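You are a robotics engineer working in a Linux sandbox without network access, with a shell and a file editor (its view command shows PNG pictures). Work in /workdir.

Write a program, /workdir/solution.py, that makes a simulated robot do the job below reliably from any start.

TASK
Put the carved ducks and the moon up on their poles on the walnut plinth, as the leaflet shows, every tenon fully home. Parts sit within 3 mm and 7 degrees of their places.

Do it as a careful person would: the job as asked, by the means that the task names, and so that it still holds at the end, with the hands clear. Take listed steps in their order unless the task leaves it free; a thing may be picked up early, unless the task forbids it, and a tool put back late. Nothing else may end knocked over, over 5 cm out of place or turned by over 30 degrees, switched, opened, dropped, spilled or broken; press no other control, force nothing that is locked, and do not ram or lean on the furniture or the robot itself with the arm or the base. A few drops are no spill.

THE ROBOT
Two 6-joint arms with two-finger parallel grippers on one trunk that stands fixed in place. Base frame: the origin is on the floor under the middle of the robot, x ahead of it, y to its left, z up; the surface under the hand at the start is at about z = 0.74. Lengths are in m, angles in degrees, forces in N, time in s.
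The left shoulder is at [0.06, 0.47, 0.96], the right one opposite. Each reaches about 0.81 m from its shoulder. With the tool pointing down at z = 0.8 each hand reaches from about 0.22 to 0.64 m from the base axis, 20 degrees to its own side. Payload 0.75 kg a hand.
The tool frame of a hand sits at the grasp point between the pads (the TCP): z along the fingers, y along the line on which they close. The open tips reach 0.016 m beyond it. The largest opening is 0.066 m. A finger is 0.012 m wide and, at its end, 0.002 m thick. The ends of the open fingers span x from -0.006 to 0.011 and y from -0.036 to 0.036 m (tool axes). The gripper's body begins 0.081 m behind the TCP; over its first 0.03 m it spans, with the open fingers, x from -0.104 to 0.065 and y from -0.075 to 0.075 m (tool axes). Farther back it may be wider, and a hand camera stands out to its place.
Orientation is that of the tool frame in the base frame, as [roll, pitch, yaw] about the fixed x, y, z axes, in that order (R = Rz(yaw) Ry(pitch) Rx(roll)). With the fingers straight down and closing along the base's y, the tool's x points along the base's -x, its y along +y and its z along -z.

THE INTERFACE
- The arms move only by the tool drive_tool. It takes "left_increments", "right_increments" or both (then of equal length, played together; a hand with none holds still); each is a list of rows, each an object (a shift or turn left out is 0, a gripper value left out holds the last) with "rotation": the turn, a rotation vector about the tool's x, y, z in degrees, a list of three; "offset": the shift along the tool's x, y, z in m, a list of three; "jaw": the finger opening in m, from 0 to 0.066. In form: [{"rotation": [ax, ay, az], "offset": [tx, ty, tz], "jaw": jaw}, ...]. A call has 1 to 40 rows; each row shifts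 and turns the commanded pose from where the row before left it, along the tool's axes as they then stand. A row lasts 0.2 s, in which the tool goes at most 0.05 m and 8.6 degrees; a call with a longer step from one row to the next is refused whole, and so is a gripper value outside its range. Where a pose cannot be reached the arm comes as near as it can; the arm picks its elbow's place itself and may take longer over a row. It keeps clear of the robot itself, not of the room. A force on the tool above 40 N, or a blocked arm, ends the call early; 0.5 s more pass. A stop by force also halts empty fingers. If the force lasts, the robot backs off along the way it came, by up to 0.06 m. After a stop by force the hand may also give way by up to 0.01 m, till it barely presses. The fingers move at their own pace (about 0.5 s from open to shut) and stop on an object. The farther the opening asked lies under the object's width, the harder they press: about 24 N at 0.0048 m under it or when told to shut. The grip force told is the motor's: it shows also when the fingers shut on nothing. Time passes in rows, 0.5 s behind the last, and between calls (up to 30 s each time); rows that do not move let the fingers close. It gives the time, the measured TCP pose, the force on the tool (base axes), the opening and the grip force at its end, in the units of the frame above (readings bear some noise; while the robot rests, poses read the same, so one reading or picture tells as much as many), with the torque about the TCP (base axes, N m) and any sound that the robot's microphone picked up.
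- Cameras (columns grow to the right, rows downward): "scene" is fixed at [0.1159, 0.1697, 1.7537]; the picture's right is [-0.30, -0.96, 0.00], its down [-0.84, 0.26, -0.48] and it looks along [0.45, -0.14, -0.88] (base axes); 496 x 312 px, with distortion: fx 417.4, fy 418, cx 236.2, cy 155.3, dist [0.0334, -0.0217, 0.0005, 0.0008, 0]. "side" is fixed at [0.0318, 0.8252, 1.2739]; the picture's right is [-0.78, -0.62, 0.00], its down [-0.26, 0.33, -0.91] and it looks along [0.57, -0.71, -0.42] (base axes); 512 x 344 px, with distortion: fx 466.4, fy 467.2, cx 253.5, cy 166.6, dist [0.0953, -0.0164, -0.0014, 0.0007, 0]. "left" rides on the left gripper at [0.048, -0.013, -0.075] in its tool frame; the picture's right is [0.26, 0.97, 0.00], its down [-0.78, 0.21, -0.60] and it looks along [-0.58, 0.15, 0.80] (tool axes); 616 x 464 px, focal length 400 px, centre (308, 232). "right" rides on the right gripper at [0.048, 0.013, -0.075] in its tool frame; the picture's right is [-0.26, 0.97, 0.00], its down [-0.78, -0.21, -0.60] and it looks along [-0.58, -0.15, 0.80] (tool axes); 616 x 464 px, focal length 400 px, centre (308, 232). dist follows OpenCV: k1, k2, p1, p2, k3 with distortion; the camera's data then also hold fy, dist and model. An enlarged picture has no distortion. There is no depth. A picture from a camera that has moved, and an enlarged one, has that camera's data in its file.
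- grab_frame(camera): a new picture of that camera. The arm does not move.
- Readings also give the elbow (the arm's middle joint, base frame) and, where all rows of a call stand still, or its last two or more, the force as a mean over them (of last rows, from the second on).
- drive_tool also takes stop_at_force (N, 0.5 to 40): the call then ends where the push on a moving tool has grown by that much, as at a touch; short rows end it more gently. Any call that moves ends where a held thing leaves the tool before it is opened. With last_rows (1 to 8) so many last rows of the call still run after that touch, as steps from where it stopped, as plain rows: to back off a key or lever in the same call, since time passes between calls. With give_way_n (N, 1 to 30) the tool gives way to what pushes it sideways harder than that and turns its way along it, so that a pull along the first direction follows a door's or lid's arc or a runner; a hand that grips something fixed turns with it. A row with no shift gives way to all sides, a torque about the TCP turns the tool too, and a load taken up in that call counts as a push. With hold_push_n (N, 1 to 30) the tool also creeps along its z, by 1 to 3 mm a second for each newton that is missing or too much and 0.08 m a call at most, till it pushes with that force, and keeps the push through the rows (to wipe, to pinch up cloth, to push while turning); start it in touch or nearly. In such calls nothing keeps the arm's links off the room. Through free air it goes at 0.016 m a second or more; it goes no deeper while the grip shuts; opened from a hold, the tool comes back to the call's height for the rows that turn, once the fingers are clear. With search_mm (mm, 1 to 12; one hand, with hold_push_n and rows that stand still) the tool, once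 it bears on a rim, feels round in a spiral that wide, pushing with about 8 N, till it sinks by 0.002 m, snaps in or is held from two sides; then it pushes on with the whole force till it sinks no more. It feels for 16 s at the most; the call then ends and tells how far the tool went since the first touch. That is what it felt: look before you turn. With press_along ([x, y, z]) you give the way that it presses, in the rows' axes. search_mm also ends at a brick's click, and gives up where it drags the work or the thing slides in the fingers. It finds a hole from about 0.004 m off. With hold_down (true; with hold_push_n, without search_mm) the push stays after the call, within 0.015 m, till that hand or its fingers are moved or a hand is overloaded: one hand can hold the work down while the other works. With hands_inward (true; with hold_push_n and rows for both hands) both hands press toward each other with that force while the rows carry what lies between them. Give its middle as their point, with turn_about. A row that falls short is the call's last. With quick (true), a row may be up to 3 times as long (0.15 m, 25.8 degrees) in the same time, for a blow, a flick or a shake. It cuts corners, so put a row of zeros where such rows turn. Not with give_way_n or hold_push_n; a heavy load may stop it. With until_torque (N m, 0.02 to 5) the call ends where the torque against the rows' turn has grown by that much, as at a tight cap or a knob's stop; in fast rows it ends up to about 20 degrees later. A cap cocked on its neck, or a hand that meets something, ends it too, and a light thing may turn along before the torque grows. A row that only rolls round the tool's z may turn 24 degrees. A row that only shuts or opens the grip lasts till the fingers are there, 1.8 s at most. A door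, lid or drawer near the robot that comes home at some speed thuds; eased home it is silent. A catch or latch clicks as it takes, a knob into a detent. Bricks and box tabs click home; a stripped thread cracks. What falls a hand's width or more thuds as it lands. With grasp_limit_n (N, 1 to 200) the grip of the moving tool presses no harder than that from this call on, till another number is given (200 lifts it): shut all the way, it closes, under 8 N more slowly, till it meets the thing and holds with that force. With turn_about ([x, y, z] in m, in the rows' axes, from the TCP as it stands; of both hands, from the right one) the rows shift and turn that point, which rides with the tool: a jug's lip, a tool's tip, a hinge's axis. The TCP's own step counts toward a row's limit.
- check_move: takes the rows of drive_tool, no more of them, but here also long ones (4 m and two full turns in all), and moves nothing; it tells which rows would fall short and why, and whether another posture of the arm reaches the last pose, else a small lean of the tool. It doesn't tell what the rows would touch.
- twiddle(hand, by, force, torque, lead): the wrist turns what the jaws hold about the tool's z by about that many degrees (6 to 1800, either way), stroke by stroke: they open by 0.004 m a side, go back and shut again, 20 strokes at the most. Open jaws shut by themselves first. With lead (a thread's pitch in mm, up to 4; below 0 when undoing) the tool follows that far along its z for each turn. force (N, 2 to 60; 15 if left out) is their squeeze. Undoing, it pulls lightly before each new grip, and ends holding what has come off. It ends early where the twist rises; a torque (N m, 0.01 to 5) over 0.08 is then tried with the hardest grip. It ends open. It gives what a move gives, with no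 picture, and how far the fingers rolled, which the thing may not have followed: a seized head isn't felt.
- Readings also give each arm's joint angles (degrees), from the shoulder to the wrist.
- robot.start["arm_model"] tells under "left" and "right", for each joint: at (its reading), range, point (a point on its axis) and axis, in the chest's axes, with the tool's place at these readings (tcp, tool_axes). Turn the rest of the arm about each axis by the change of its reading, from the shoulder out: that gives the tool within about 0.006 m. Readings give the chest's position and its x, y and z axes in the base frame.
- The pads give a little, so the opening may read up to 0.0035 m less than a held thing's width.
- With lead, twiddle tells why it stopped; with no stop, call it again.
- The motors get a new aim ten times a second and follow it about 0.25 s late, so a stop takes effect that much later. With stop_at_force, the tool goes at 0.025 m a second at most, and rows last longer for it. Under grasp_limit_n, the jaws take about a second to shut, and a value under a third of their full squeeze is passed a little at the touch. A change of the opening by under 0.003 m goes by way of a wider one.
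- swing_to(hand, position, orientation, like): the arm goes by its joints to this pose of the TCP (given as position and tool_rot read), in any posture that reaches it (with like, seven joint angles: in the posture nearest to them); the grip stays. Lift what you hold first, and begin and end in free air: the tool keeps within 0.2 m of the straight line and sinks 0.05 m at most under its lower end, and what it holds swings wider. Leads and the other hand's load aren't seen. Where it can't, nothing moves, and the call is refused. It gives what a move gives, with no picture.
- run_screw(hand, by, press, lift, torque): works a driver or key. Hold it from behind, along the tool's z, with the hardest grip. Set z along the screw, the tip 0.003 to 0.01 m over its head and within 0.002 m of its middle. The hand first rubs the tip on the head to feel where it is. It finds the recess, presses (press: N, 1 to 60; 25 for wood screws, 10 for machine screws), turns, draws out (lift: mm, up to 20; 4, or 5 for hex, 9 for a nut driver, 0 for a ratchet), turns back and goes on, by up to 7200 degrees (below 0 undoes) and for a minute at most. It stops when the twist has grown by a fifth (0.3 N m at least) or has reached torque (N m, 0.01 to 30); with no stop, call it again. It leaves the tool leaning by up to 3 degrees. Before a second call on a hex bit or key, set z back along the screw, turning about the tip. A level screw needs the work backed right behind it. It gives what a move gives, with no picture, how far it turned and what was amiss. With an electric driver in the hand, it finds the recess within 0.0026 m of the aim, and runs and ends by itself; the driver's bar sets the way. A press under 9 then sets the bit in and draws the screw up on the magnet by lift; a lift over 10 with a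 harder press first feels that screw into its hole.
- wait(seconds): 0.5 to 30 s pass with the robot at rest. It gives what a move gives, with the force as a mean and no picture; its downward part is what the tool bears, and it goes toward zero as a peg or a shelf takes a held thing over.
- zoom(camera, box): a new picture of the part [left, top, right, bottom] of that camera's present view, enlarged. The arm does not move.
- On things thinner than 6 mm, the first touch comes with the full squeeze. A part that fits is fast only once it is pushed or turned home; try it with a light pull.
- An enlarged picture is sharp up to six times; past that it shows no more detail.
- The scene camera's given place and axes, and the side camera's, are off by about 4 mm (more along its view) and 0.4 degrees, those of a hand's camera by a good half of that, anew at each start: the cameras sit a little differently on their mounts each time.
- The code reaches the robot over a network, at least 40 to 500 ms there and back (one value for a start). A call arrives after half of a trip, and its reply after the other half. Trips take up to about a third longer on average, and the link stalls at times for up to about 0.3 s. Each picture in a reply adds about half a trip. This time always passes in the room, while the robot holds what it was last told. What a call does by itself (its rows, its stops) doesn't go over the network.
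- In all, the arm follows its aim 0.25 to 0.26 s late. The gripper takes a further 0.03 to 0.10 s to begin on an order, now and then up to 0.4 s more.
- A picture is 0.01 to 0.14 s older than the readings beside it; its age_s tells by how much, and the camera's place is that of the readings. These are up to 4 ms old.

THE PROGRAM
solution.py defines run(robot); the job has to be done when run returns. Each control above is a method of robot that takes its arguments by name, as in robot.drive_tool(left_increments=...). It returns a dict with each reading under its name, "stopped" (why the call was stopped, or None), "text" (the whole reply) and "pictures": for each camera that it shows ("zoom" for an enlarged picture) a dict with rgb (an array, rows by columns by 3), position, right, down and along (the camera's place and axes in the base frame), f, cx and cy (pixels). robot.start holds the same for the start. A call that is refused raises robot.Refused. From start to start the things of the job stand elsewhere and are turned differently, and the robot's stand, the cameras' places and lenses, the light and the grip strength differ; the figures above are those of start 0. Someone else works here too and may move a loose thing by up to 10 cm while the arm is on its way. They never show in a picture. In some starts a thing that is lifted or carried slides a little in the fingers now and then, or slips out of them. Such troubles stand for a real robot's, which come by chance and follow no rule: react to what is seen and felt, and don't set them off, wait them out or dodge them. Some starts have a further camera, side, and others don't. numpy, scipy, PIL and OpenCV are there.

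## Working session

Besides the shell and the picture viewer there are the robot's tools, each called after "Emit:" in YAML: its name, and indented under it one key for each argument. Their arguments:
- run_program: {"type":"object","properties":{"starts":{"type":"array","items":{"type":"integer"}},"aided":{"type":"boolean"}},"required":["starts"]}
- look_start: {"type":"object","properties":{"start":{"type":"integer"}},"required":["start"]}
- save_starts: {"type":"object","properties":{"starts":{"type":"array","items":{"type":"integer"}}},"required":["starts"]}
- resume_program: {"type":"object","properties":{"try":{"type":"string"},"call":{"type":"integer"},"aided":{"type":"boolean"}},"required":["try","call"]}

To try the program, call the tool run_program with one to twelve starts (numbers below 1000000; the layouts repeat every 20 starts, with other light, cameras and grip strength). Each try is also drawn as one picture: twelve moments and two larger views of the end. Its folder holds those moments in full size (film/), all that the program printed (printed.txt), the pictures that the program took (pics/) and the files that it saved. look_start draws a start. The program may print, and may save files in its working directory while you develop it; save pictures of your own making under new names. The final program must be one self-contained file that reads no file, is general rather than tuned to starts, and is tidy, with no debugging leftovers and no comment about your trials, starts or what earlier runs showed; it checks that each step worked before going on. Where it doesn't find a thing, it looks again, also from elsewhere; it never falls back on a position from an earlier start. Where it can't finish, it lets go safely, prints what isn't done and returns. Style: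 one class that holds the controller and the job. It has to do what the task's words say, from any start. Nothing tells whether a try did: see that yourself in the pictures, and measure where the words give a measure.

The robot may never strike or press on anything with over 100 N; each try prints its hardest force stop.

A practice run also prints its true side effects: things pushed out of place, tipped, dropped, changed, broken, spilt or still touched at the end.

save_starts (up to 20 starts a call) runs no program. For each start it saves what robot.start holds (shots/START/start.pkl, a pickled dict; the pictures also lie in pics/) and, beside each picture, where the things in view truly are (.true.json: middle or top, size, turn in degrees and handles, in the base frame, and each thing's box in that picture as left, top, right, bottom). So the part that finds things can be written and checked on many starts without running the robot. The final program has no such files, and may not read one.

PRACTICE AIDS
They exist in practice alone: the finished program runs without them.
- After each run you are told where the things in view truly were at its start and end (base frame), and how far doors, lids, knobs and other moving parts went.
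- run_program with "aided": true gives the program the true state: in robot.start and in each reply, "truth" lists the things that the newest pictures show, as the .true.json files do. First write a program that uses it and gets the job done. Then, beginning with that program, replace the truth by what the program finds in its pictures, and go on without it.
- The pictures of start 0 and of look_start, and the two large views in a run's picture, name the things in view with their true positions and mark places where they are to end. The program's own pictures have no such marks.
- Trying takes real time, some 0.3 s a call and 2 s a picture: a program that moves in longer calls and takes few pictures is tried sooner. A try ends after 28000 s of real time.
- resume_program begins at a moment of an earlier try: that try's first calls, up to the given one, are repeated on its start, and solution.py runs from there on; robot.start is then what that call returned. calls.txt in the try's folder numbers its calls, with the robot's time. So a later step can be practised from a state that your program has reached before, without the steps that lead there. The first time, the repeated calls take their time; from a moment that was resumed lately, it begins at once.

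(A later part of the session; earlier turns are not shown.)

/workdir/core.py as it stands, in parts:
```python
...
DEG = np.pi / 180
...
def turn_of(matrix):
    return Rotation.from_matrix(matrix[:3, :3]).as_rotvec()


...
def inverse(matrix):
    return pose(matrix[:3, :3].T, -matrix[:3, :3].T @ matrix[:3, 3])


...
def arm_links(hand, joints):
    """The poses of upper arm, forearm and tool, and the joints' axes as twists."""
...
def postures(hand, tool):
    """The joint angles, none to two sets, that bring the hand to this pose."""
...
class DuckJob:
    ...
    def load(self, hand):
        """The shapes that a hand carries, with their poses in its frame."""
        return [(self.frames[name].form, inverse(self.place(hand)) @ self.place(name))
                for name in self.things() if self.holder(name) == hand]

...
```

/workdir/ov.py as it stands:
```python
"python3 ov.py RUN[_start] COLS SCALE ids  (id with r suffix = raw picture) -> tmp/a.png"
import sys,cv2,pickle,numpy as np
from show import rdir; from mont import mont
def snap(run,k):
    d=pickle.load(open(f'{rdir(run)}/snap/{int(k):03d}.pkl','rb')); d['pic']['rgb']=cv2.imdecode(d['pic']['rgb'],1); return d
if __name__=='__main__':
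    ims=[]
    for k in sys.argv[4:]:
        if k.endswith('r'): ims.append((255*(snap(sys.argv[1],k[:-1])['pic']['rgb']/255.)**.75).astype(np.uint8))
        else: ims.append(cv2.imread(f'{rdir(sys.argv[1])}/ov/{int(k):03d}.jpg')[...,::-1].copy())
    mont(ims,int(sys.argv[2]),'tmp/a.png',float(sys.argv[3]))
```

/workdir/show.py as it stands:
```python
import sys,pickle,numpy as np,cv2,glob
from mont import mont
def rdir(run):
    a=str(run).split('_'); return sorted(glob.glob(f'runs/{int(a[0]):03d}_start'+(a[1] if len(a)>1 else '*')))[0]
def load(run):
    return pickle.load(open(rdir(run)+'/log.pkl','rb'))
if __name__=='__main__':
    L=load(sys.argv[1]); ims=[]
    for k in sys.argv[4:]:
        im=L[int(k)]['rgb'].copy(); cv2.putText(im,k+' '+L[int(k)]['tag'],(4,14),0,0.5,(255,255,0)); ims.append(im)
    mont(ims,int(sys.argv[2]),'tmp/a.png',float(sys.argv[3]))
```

```bash
cd /workdir; python3 - <<'E'
from core import *; import pickle
np.set_printoptions(precision=1,suppress=True,linewidth=200)
for d in pickle.load(open('runs/013_start0/data.pkl','rb')):
    if d['n']<=56 and d['n'] not in(39,40,45,46,53,54,55):
        A=arm_links(d['h'],d['aim']).tool; B=arm_links(d['h'],d['q']).tool; X=B@inverse(A)
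        print(d['n'],d['h'],d['q']/DEG,(d['aim']-d['q'])/DEG,(B-A)[:3,3]*1000,turn_of(X)/DEG,round(d['t']))
E
grep -v -E '^(time_s|left_|right_|chest|#|left joints|right joints)' runs/013_start0/replies.txt | sort | uniq -c
```

```text
3 left [ -1.8 -36.3 128.4   1.9  77.   -1.6] [ 1.5 -0.  -0.5 -1.7  0.4  1.6] [-0.3 -0.2 -2.9] [-1.4  0.1  0. ] 14
6 right [ -0.4 -36.3 128.    0.8  77.    0.1] [ 0.1 -0.1 -0.1 -0.9  0.4 -0.2] [ 1.1  2.7 -0.7] [ 0.9 -0.2 -0.3] 25
19 right [ 47.3  40.1  56.3   7.9  55.  -15.3] [ 0.3 -0.3  0.4  0.  -0.9 -0.3] [ 1.4 -2.9 -1.9] [-0.5  0.6 -0.5] 50
23 right [ -1.3 -35.5 127.1   1.4  80.   -1.4] [ 0.6 -0.1 -0.2 -1.   0.6  1.2] [ 1.6  1.5 -0.9] [ 0.8 -0.3  0.6] 67
25 left [ 41.5  18.8 128.5 -87.5  54.7 -37.2] [ 0.1  0.5 -0.4 -0.3  0.3 -1.1] [-1.5  1.4  0.6] [-1.3 -0.3  0.8] 79
28 left [ 41.5  18.9 128.4 -87.5  54.7 -37.5] [ 0.1  0.4 -0.3 -0.3  0.3 -0.8] [-1.2  0.7  0.5] [-1.1 -0.2  0.5] 82
30 left [ 28.4  15.  132.   43.9 -12.5 -43. ] [-1.8  0.2  1.2 14.4 -6.6  1.6] [ -8.4 -39.2   0.8] [  5.4   0.7 -17.8] 94
31 left [ 28.1  19.2 129.4  38.8 -13.5 -37.4] [-2.6  0.1  0.4 15.  -5.9  0.5] [-15.2 -41.6  -4.1] [  5.6   1.4 -17.9] 97
32 left [ 27.5  21.3 127.7  35.5 -13.5 -35.1] [-2.5  0.   0.6 15.6 -5.9  0. ] [-14.1 -42.2  -3.7] [  5.7   1.3 -18. ] 100
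33 left [ 25.5  21.  127.9  55.7 -18.8 -41. ] [-2.5 -0.1  1.5  9.7 -5.9  5.9] [ -0.6 -45.7   0.5] [  5.2   1.4 -17.7] 102
34 left [ 25.2  20.8 128.6  51.3 -19.3 -35.9] [-2.3  0.   1.3 11.6 -5.7  4.4] [ -0.3 -45.    1.5] [  5.3   1.1 -17.8] 104
37 left [ 24.6  25.4 125.4  48.1 -21.2 -32.9] [-2.6  0.1  1.1 12.4 -5.5  3.6] [ -1.  -48.9   1. ] [  5.2   1.3 -18.1] 109
38 left [ 24.5  26.5 124.5  48.4 -21.2 -33.3] [-2.8 -0.   1.2 11.3 -5.1  4.6] [ -1.2 -48.5   0.6] [  5.6   1.3 -17.9] 110
44 left [ 24.   26.4 124.5  48.3 -21.1 -32.2] [-3.1 -0.3  1.5 11.2 -4.9  3.9] [  0.4 -50.1   0.7] [  5.1   1.  -17.4] 119
47 left [ 23.9  26.5 124.4  48.4 -20.9 -33.3] [-2.7 -1.   2.  11.1 -5.3  4.8] [  1.8 -48.2  -3.6] [  5.7   1.6 -17.8] 123
48 left [ 23.9  26.5 124.4  48.3 -20.8 -33.2] [-2.7 -1.   2.  11.3 -5.3  4.7] [  1.7 -48.4  -3.6] [  5.7   1.6 -17.8] 124
52 left [ 23.9  26.1 124.4  50.5 -20.4 -34.6] [-2.6 -1.7  2.2  9.9 -5.1  5.2] [  1.5 -46.1  -7.8] [  5.7   2.  -16.9] 129
56 left [ 24.   23.1 124.5  57.5 -18.  -42.4] [-3.  -1.7  2.3  9.7 -5.8  5.4] [  1.4 -50.6  -7. ] [  5.4   1.9 -17.7] 134
      1 left hand out of reach, approached as far as the arm can: row 37 (row 37: the arm can't take that pose from this posture; short by 0.007 m and 4.0 degrees)
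```

```bash
cd /workdir; python3 - <<'E'
from core import *; import pickle
np.set_printoptions(precision=2,suppress=True,linewidth=200)
Dt=[d for d in pickle.load(open('runs/013_start0/data.pkl','rb')) if 92<=d['n']<=125 and d['h']=='left']
d=Dt[0]; X=arm_links('left',d['q']).tool@inverse(arm_links('left',d['aim']).tool); E=[];Tq=[]
for d in Dt:
    a=min(postures('left',X@arm_links('left',d['aim']).tool),key=lambda q:np.abs(q-d['q']).sum()); L=arm_links('left',d['q'])
    F=np.array(d['F']); w=np.r_[F,d['T']+np.cross(L.tool[:3,3],F)]; tau=-L.axes.T@w
    E.append(a-d['q']); Tq.append(tau); print(d['n'],(a-d['q'])/DEG,tau,L.tool[:3,3]*1000,d['w'])
E=np.array(E);Tq=np.array(Tq); print([np.polyfit(E[:,k],Tq[:,k],1)[0].round(1) for k in range(6)])
E
python3 ov.py 13 4 0.75 34 35 37 38 40 41 43 45
```

```text
92 [ 0.  0. -0.  0. -0.  0.] [ 0.05  1.34  1.23  0.27 -0.05 -0.01] [505.92 180.07 828.9 ] 0.0148
93 [-0.07  0.11  0.02 -0.29  0.22  0.48] [-0.36  2.24  1.21  0.27  0.19  0.  ] [505.93 180.48 825.99] 0.0148
94 [-0.09  0.55  0.   -0.36  0.25  0.95] [-0.68  4.15  1.34  0.36  0.57  0.11] [506.76 180.06 825.98] 0.0148
95 [-0.05  0.67  0.06  0.7   0.3   0.07] [0.59 4.7  1.59 0.51 1.14 0.14] [509.14 179.57 825.  ] 0.0148
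96 [-0.02  1.    0.14  0.56  0.38  0.51] [0.65 5.85 2.25 0.58 1.27 0.05] [510.45 179.47 824.5 ] 0.0148
97 [0.14 1.04 0.57 0.31 0.49 0.8 ] [0.83 6.38 3.19 0.84 1.23 0.06] [513.34 179.59 823.08] 0.0148
102 [0.23 1.18 0.72 0.08 0.43 1.08] [0.92 6.82 4.12 1.06 1.07 0.06] [514.75 179.57 820.99] 0.0148
103 [0.39 1.12 0.8  0.95 0.44 0.26] [ 0.86  6.73  4.29  0.94  0.92 -0.09] [517.24 180.08 818.19] 0.0148
104 [0.4  0.55 0.8  0.25 0.49 0.63] [ 0.6   4.77  3.54  0.82  0.62 -0.03] [515.82 182.08 808.19] 0.0148
105 [0.23 0.45 0.14 0.32 0.04 0.14] [0.74 3.79 1.96 0.47 0.73 0.04] [511.73 182.59 799.47] 0.0148
106 [0.19 0.7  0.16 0.17 0.18 0.45] [0.29 5.25 1.86 0.49 1.02 0.08] [512.44 182.47 797.98] 0.0145
111 [0.05 1.11 0.07 0.14 0.48 0.56] [-0.07  7.21  1.47  0.39  1.55  0.09] [512.74 182.08 797.79] 0.0145
112 [-0.05  1.54  0.03 -0.03  0.63  0.82] [0.3  8.76 1.87 0.47 2.03 0.09] [513.25 181.38 797.68] 0.0145
113 [-0.23  1.75  0.01  0.91  1.17 -0.3 ] [0.77 9.55 1.74 0.48 2.56 0.16] [514.75 180.36 797.7 ] 0.0146
114 [-0.3   2.12  0.11  0.54  1.31  0.26] [ 0.01 10.97  1.77  0.5   2.75  0.19] [515.72 179.57 797.5 ] 0.0146
115 [-0.36  2.46  0.17  0.73  1.45  0.22] [ 0.45 13.    2.23  0.64  3.5   0.25] [517.15 178.36 797.59] 0.0146
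120 [-0.51 -0.95 -0.02  0.26 -0.08 -0.13] [-0.36  0.57  1.42  0.38 -0.32  0.04] [521.04 175.66 800.3 ] 0.0145
121 [-0.51 -1.66  0.16 -0.53 -0.    0.51] [-0.79 -2.1   0.35  0.1  -1.   -0.02] [523.32 174.2  803.48] 0.0145
122 [-0.48 -1.59  0.05  0.06 -0.01 -0.26] [-1.04 -2.36  0.43  0.12 -1.01 -0.05] [524.53 175.28 806.99] 0.0145
123 [-0.08 -1.74  0.08  0.    0.22 -0.32] [-0.11 -2.41 -0.06 -0.05 -0.68 -0.07] [523.24 175.68 809.69] 0.0145
124 [-0.07 -1.53 -0.26  0.55  0.07 -0.58] [-0.42 -1.88  0.44  0.14 -0.72 -0.  ] [522.94 174.37 816.29] 0.0145
125 [-0.49 -1.67 -0.71  0.32  0.05 -0.79] [ 0.14 -2.84 -1.63 -0.44 -0.39 -0.06] [522.94 174.58 820.79] 0.0145
[np.float64(74.8), np.float64(199.1), np.float64(207.6), np.float64(17.1), np.float64(148.7), np.float64(2.8)]
```

View /workdir/tmp/a.png

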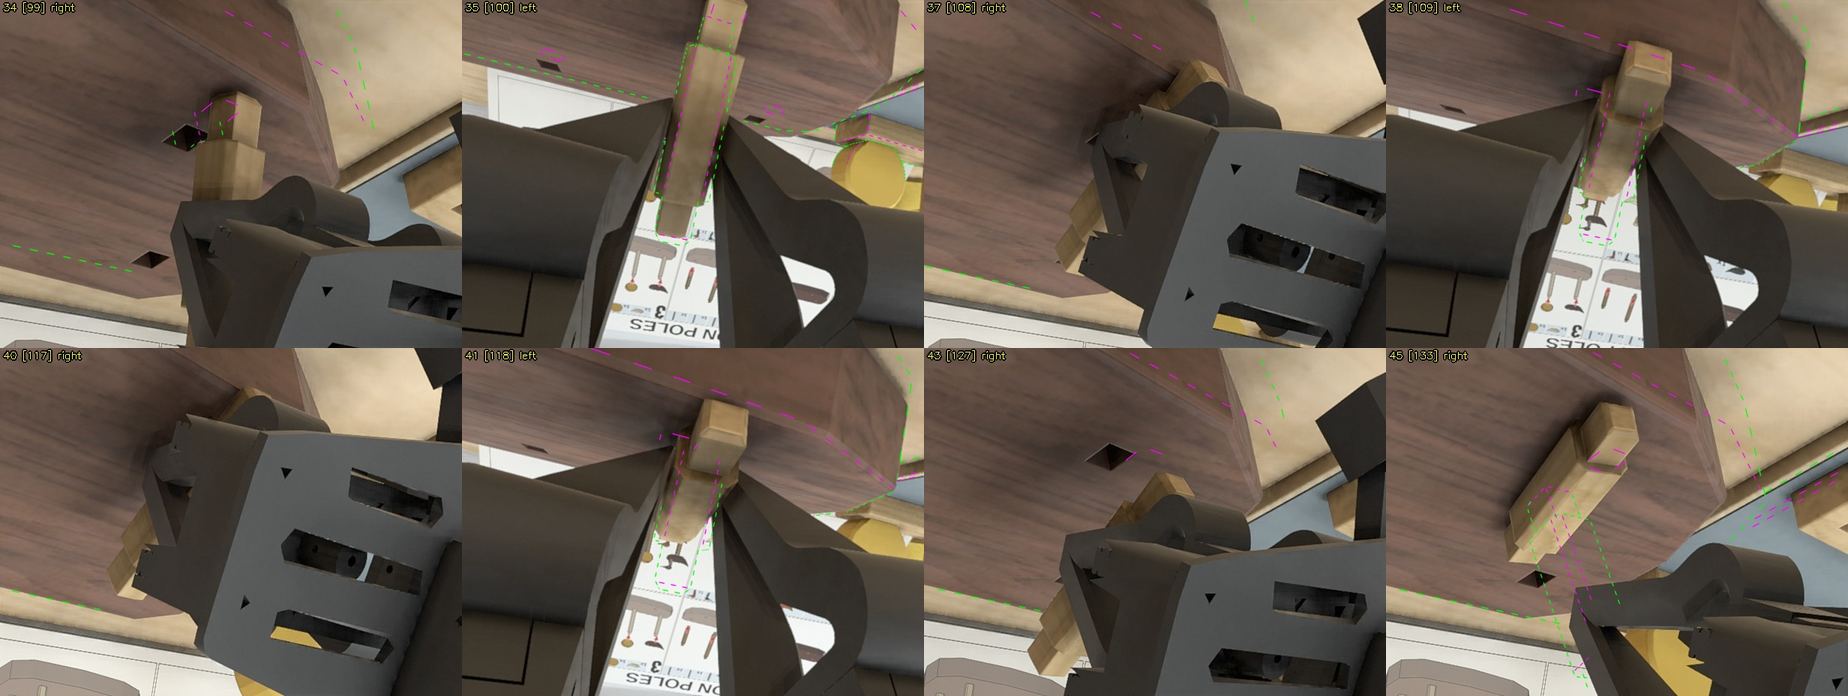

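```bash
cd /workdir && cat src/a_geometry.py src/b_shapes.py
```

```text
"""Puts the carved ducks and the moon up on their poles on the walnut plinth.

Edge models of all things are fitted to the camera pictures.  One Kalman filter joins these fits
and so follows the things, the cameras, the arms' joint errors and each part's seat in the fingers.
"""
from functools import lru_cache
from itertools import islice, product
from types import SimpleNamespace as Record

import cv2
import numpy as np
from numpy.lib.stride_tricks import sliding_window_view
from scipy.optimize import linear_sum_assignment
from scipy.spatial import ConvexHull
from scipy.spatial.transform import Rotation

MM = 0.001
DEG = np.pi / 180
UP = np.array([0.0, 0.0, 1.0])
TABLE_HEIGHT = 0.74


# ---------------------------------------------------------------- rigid motions

def turn(vector):
    return cv2.Rodrigues(np.asarray(vector, float))[0]


def turn_of(matrix):
    return Rotation.from_matrix(matrix[:3, :3]).as_rotvec()


def pose(rotation=None, position=(0, 0, 0)):
    matrix = np.eye(4)
    if rotation is not None:
        matrix[:3, :3] = rotation
    matrix[:3, 3] = position
    return matrix


def spot(x=0, y=0, z=0, yaw=0):
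    """An upright pose, given in millimetres and degrees."""
    return pose(turn(UP * yaw * DEG), np.array([x, y, z]) * MM)


def inverse(matrix):
    return pose(matrix[:3, :3].T, -matrix[:3, :3].T @ matrix[:3, 3])


def carry(matrix, points):
    return np.asarray(points) @ matrix[:3, :3].T + matrix[:3, 3]


def nudge(twist):
    return pose(turn(twist[3:]), twist[:3])


def twist_of(matrix):
    return np.r_[matrix[:3, 3], turn_of(matrix)]


def shifted(matrix, offset):
    return pose(matrix[:3, :3], matrix[:3, 3] + offset)


def adjoint(matrix):
    rotation, result = matrix[:3, :3], np.zeros((6, 6))
    result[:3, :3] = result[3:, 3:] = rotation
    result[:3, 3:] = np.cross(matrix[:3, 3], rotation.T).T
    return result


def spread(millimetres, degrees):
    """The covariance of a pose; each argument is one deviation or one for each axis."""
    return np.diag(np.r_[np.ones(3) * millimetres * MM, np.ones(3) * degrees * DEG] ** 2)


def unit(vectors):
    return vectors / (np.linalg.norm(vectors, axis=-1, keepdims=True) + 1e-12)


def line(start, end, step=0.02, swing=5 * DEG):
    """The poses along the straight way from start (left out) to end."""
    shift, rotation = end[:3, 3] - start[:3, 3], turn_of(inverse(start) @ end)
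    count = int(np.ceil(max(np.linalg.norm(shift) / step, np.linalg.norm(rotation) / swing, 1e-6)))
    return [pose(start[:3, :3] @ turn(rotation * share), start[:3, 3] + shift * share)
            for share in np.arange(1, count + 1) / count]


def attitude(heading, tilt, lean=0, roll=0):
    """Fingers tilted from straight down toward a heading, with the camera on their underside."""
    return (turn(UP * heading * DEG) @ turn([0, np.pi - tilt * DEG, 0])
            @ turn([lean * DEG, 0, 0]) @ turn(UP * roll * DEG))


# ---------------------------------------------------------------- the arms

HANDS = {'left': -1, 'right': 1}
OTHER = {'left': 'right', 'right': 'left'}
UPPER_ARM, ELBOW_BEND, FOREARM, HAND_LENGTH = np.hypot(0.3, 0.06), np.arctan2(0.06, 0.3), 0.3, 0.2
JOINT_RANGE = np.array([[-175, 175], [-104, 70], [2, 178], [-175, 175], [-105, 126], [-175, 175]]) * DEG
OPEN = 0.066
UP_RIGHT = np.array([0, -20, 120, 0, 70, 0]) * DEG


def shoulder_of(hand):
    return np.array([0.06, -0.47 * HANDS[hand], 0.96])


def arm_links(hand, joints):
    """The poses of upper arm, forearm and tool, and the joints' axes as twists."""
    side, pitch = HANDS[hand], np.array([0.0, 1.0, 0.0])
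    waist = turn(UP * side * joints[0])
    upper = pose(waist @ turn(pitch * (joints[1] + ELBOW_BEND)), shoulder_of(hand))
    fore = pose(waist @ turn(pitch * (joints[1] + joints[2])) @ turn(UP * side * joints[3]),
                carry(upper, UP * UPPER_ARM))
    wrist = carry(fore, UP * FOREARM)
    rotation = fore[:3, :3] @ turn(pitch * joints[4]) @ turn(UP * side * joints[5])
    axes = np.array([UP * side, waist[:, 1], waist[:, 1], fore[:3, 2] * side, fore[:3, 1], rotation[:, 2] * side])
    points = np.array([upper[:3, 3], upper[:3, 3], fore[:3, 3], wrist, wrist, wrist])
    return Record(upper=upper, fore=fore, tool=pose(rotation, wrist + rotation[:, 2] * HAND_LENGTH),
                  axes=np.c_[np.cross(points, axes), axes].T)


def postures(hand, tool):
    """The joint angles, none to two sets, that bring the hand to this pose."""
    side, wrist = HANDS[hand], carry(tool, -UP * HAND_LENGTH) - shoulder_of(hand)
    cosine = (wrist @ wrist - UPPER_ARM ** 2 - FOREARM ** 2) / (2 * UPPER_ARM * FOREARM)
    if abs(cosine) >= 1:
        return []
    heading, bend = np.arctan2(wrist[1], wrist[0]), np.arccos(cosine)
    rise = (np.arctan2(np.hypot(wrist[0], wrist[1]), wrist[2])
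            - np.arctan2(FOREARM * np.sin(bend), UPPER_ARM + FOREARM * cosine))
    rest = (turn(UP * heading) @ turn([0, rise + bend, 0])).T @ tool[:3, :3]
    sets = [np.array([side * heading, rise - ELBOW_BEND, bend + ELBOW_BEND,
                      side * np.arctan2(flip * rest[1, 2], flip * rest[0, 2]),
                      flip * np.arccos(np.clip(rest[2, 2], -1, 1)),
                      side * np.arctan2(flip * rest[2, 1], -flip * rest[2, 0])]) for flip in (1, -1)]
    return [joints for joints in sets if np.all((joints > JOINT_RANGE[:, 0]) & (joints < JOINT_RANGE[:, 1]))]


def ease_of(joints):
    """In degrees, how far an arm is from being stretched out, from its joints' stops and from a straight wrist."""
    stops = np.minimum(joints - JOINT_RANGE[:, 0], JOINT_RANGE[:, 1] - joints).min()
    return min(stops - 8 * DEG, joints[2] - ELBOW_BEND - 14 * DEG, abs(joints[4]) - 14 * DEG) / DEG


def camera_pose(picture):
    left, _, right = np.linalg.svd(np.c_[picture['right'], picture['down'], picture['along']])
    return pose(left @ right, picture['position'])


# ---------------------------------------------------------------- shapes (drawn in millimetres)

def shape(solids, outlines=(), step=3.0):
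    """Convex solids and lines on level faces, cut into short edges that know their two faces."""
    solids = [np.asarray(points, float) * MM for points in solids]
    planes, edges = [], []
    for owner, points in enumerate(solids):
        hull = ConvexHull(points)
        faces = hull.equations
        planes.append(faces[np.unique(np.round(faces * [1, 1, 1, 100], 3), axis=0, return_index=True)[1]])
        edges += [(*points[np.delete(hull.simplices[i], k)], faces[i, :3], faces[j, :3], owner)
                  for i, near in enumerate(hull.neighbors) for k, j in enumerate(near)
                  if j > i and faces[i, :3] @ faces[j, :3] < 0.9999]
    for points, facing in outlines:
        edges += [(a * MM, b * MM, UP * facing, UP * facing, -1) for a, b in zip(points, np.roll(points, 1, 0))]
    start, end, first, second, owners = map(np.array, zip(*edges))
    counts = np.maximum(np.round(np.linalg.norm(end - start, axis=1) / (step * MM)), 1).astype(int)
    index = np.repeat(np.arange(len(edges)), counts)
    span = ((end - start) / counts[:, None])[index]
    middle = start[index] + span * np.concatenate([np.arange(count) + 0.5 for count in counts])[:, None]
    first, second, owners = first[index], second[index], owners[index]
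    keep = np.ones(len(index), bool)
    for face, other in ((first, second), (second, first)):
        probe = middle + unit(face * (face * other).sum(1)[:, None] - other) * 0.6 * MM + face * 0.1 * MM
        for owner, faces in enumerate(planes):
            keep &= (depth_to(faces, probe) > 0) | (owners == owner) | (owners < 0)
    corners = np.vstack(solids)
    *centres, centre = [(points.min(0) + points.max(0)) / 2 for points in solids + [corners]]
    return Record(middle=middle[keep], span=span[keep], first=first[keep], second=second[keep],
                  drawn=owners[keep] < 0, planes=planes, corners=corners, points=np.r_[middle[keep], corners],
                  centre=centre, radius=np.linalg.norm(corners - centre, axis=1).max(), centres=np.array(centres),
                  radii=np.array([np.linalg.norm(p - c, axis=1).max() for p, c in zip(solids, centres)]))


def depth_to(planes, points):
    """How far points lie outside a convex solid, at the least; negative inside."""
    return (points @ planes[:, :3].T + planes[:, 3]).max(1)


def hidden_by(form, eye, points, margin):
    """Which points the shape hides from the eye; all in the shape's frame."""
    rays = eye - points
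    lengths = np.linalg.norm(rays, axis=1)
    rays = rays / lengths[:, None]
    offsets = form.centres[:, None] - points
    along = np.clip((offsets * rays).sum(2), 0, lengths)
    near = np.linalg.norm(offsets - along[..., None] * rays, axis=2) < form.radii[:, None] + margin
    hidden = np.zeros(len(points), bool)
    for planes, chosen in zip(form.planes, near):
        if chosen.any():
            rate = rays[chosen] @ planes[:, :3].T + 1e-12
            reach = (margin - points[chosen] @ planes[:, :3].T - planes[:, 3]) / rate
            enter = np.maximum(np.where(rate < 0, reach, -9).max(1), 0)
            leave = np.minimum(np.where(rate > 0, reach, 9).min(1), lengths[chosen])
            hidden[chosen] |= leave - enter > 0.8 * MM
    return hidden


def gap_between(ones, others, most=0.03):
    """The free room between two lists of shapes with their poses, counted up to the given length."""
    middles = [np.array([carry(where, form.centre) for form, where in side]) for side in (ones, others)]
    apart = (np.linalg.norm(middles[0][:, None] - middles[1], axis=2) - [form.radius for form, _ in others]).T
    for k, i in zip(*np.nonzero(apart - [form.radius for form, _ in ones] < most)):
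        into = inverse(others[k][1]) @ ones[i][1]
        for a, b, into in ((ones[i][0], others[k][0], into), (others[k][0], ones[i][0], inverse(into))):
            centres = carry(into, a.centres)
            near = [planes for planes in b.planes if (depth_to(planes, centres) - a.radii).min() < most]
            if not near:
                break
            points = carry(into, a.points)
            most = min(most, *(depth_to(planes, points).min() for planes in near))
    return most


def prism(outline, *heights):
    return np.array([[x, y, z] for z in heights for x, y in outline], float)


def oblong(half_x, half_y, x=0, y=0):
    return np.array([[-half_x, -half_y], [half_x, -half_y], [half_x, half_y], [-half_x, half_y]]) + [x, y]


def box(xs, ys, zs):
    return np.array(list(product(xs, ys, zs)), float)


def tenon(half, root, tip, x=0):
    shank = tip - 2 * np.sign(tip - root)
    return np.r_[prism(oblong(half, half, x), root, shank), prism(oblong(half - 1.5, half - 1.5, x), tip)]


PLINTH_TOP, RACK_TOP, RAIL_TOP, MAT_TOP = 37, 25, 23, 9
POLE_TENON, HEAD_TENON = 14, 12
HOLES = {'back left': (-115, 35), 'back middle': (0, 35), 'back right': (115, 35),
         'front left': (-72, -29), 'front right': (72, -29)}
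POLE_LENGTHS = {'shortest pole': 45, 'short pole': 70, 'middle pole': 95, 'long pole': 120, 'longest pole': 145}
RACK_SLOTS = {'shortest pole': (65, -50), 'middle pole': (0, -50), 'short pole': (-65, -50),
              'long pole': (-65, 50), 'longest pole': (0, 50), 'moon': (65, 50)}
BOARD_ROWS = (-96, -32, 32, 96)
BODY_MORTISE = 5.0
NECK_SEAT = (28.7, 0, 28.1)


def plinth_shape():
    rim = np.array([[-133.8, 64.2], [129.4, 64.2], [147.4, 55.1], [152.2, 8.8], [139.1, -32.6], [99.9, -56.0],
                    [0.6, -63.8], [-93.6, -58.1], [-138.0, -35.8], [-152.0, 1.7], [-149.1, 53.7]])
    inward = unit(np.roll(rim, -1, 0) - rim)[:, ::-1] * [1, -1]
    mitre = inward + np.roll(inward, 1, 0)
    top = rim + 1.4 * mitre / (mitre * inward).sum(1)[:, None]
    return shape([np.r_[prism(rim, 0, PLINTH_TOP - 0.8), prism(top, PLINTH_TOP)]],
                 [(prism(oblong(5.15, 5.15, *hole), PLINTH_TOP), 1) for hole in HOLES.values()], step=7)


def rack_shape():
    return shape([prism(oblong(95, 80), 0, 8)] + [prism(oblong(85, 16, 0, y), 8, RACK_TOP) for y in (-50, 50)],
                 [(prism(oblong(92, 77), MAT_TOP), 1)], step=7)


def board_shape():
    return shape([prism(oblong(100, 127.5), 0, 8), prism(oblong(16, 115, 50), 8, RAIL_TOP)],
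                 [(prism(oblong(97, 124.5), MAT_TOP), 1)], step=7)


def pole_shape(length):
    section = [(sx * x, sy * y) for sx, sy in product((-1, 1), repeat=2) for x, y in ((8, 5.5), (5.5, 8))]
    return shape([prism(section, 0, length), tenon(5, 0, -POLE_TENON), tenon(5, length, length + POLE_TENON)])


def moon_shape():
    radius, half, centre = 25.75, 8.8, 23.25
    foot = np.arccos(centre / radius)
    return shape([[(r * np.sin(angle), side * y, centre - r * np.cos(angle) if 0 < k < 26 else 0)
                   for k, angle in enumerate(np.linspace(foot, 2 * np.pi - foot, 27))
                   for side in (-1, 1) for r, y in ((radius - 2.3, half), (radius, half - 1.45))]],
                 [(prism(oblong(5.15, 5.15), 0), -1)])


def body_shape():
    """The breast points along x; the origin is the middle of the underside."""
    ribs = [(45.7, 12.7, 23.0, 5.0), (38.7, 7.2, 28.3, 11.2), (30.8, 3.0, 29.5, 14.1), (18.7, 0, 29.4, 15.6),
            (1.4, 0, 28.3, 15.5), (-11.3, 0.6, 27.0, 14.0), (-23.8, 8.4, 26.4, 10.9), (-36.0, 21.4, 31.5, 6.0),
            (-45.3, 33.6, 37.0, 2.0)]
    section = [(0.37, 1), (0.8, 0.9), (1, 0.39), (1, -0.52), (0.78, -0.99), (0.4, -1)]
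    rings = [[(x, side * y * half, (low + high + z * (high - low)) / 2) for y, z in section for side in (-1, 1)]
             for x, low, high, half in ribs]
    return shape([np.vstack(rings[:-2]), np.vstack(rings[-3:-1]), np.vstack(rings[-2:])],
                 [(prism(oblong(4.15, 4.15, NECK_SEAT[0]), NECK_SEAT[2]), 1)])


def head_shape():
    """The beak points along x; the origin is the root of the tenon."""
    def ring(fullness):
        angles = np.arange(8) * np.pi / 4
        return zip(*(np.sign(v) * np.abs(v) ** fullness for v in np.round([np.cos(angles), np.sin(angles)], 9)))

    neck = [[(x + 6.8 * c, 6.8 * s, z) for c, s in ring(0.94)] for x, z in ((0, 0), (-2.9, 14.5), (-3.2, 34))]
    skull = [(-12.3, 38.8, 3.0, 3.6), (-6.9, 38.7, 7.4, 8.8), (3.0, 39.8, 7.6, 9.8), (11.9, 40.2, 4.9, 6.4)]
    beak = [(12.0, 39.5, 5.4, 3.1), (23.1, 41.6, 3.7, 2.0), (32.9, 44.7, 2.4, 1.4)]
    lofts = [[(x, s * half, z + c * height) for x, z, half, height in ribs for c, s in ring(0.77)]
             for ribs in (skull, beak)]
    return shape([neck[0] + neck[1], neck[1] + neck[2], *lofts, tenon(4, 0, -HEAD_TENON)])


@lru_cache(maxsize=None)
def finger_shape(opening):
    wedge = [(-1.2, 0.1, 16), (8.55, 0.1, 16), (-1.2, 2, 16), (8.55, 2, 16),
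             (-22, 5.75, -45), (25.5, 5.75, -45), (-18, 28, -45), (21.3, 28, -45)]
    return shape([(np.array(wedge) + [0, opening / 2, 0]) * [1, side, 1] for side in (-1, 1)])


@lru_cache(maxsize=None)
def knuckle_shape(opening):
    profile = [(-24, -45), (-24, -68), (22, -68), (31, -56), (31, -47), (24, -41)]
    return shape([[(x, side * (opening / 2 + y), z) for x, z in profile for y in (5.5, 30)] for side in (-1, 1)],
                 step=8)


def wrist_shape(hand):
    barrel = [(42 * np.cos(angle), 42 * np.sin(angle)) for angle in np.arange(8) * np.pi / 4]
    return shape([np.r_[box((-16, 22), (-75, 75), [-66]), box((-24, 33), (-75, 75), [-92])],
                  box((-35, 30), (-20, 20), (-130, -82)), box((-110, -30), (-21, 21), (-135, -92)),
                  box((40, 69), np.array([-11, 11]) + 13 * HANDS[hand], (-92, -68)), prism(barrel, -125, -225)],
                 step=10)
```

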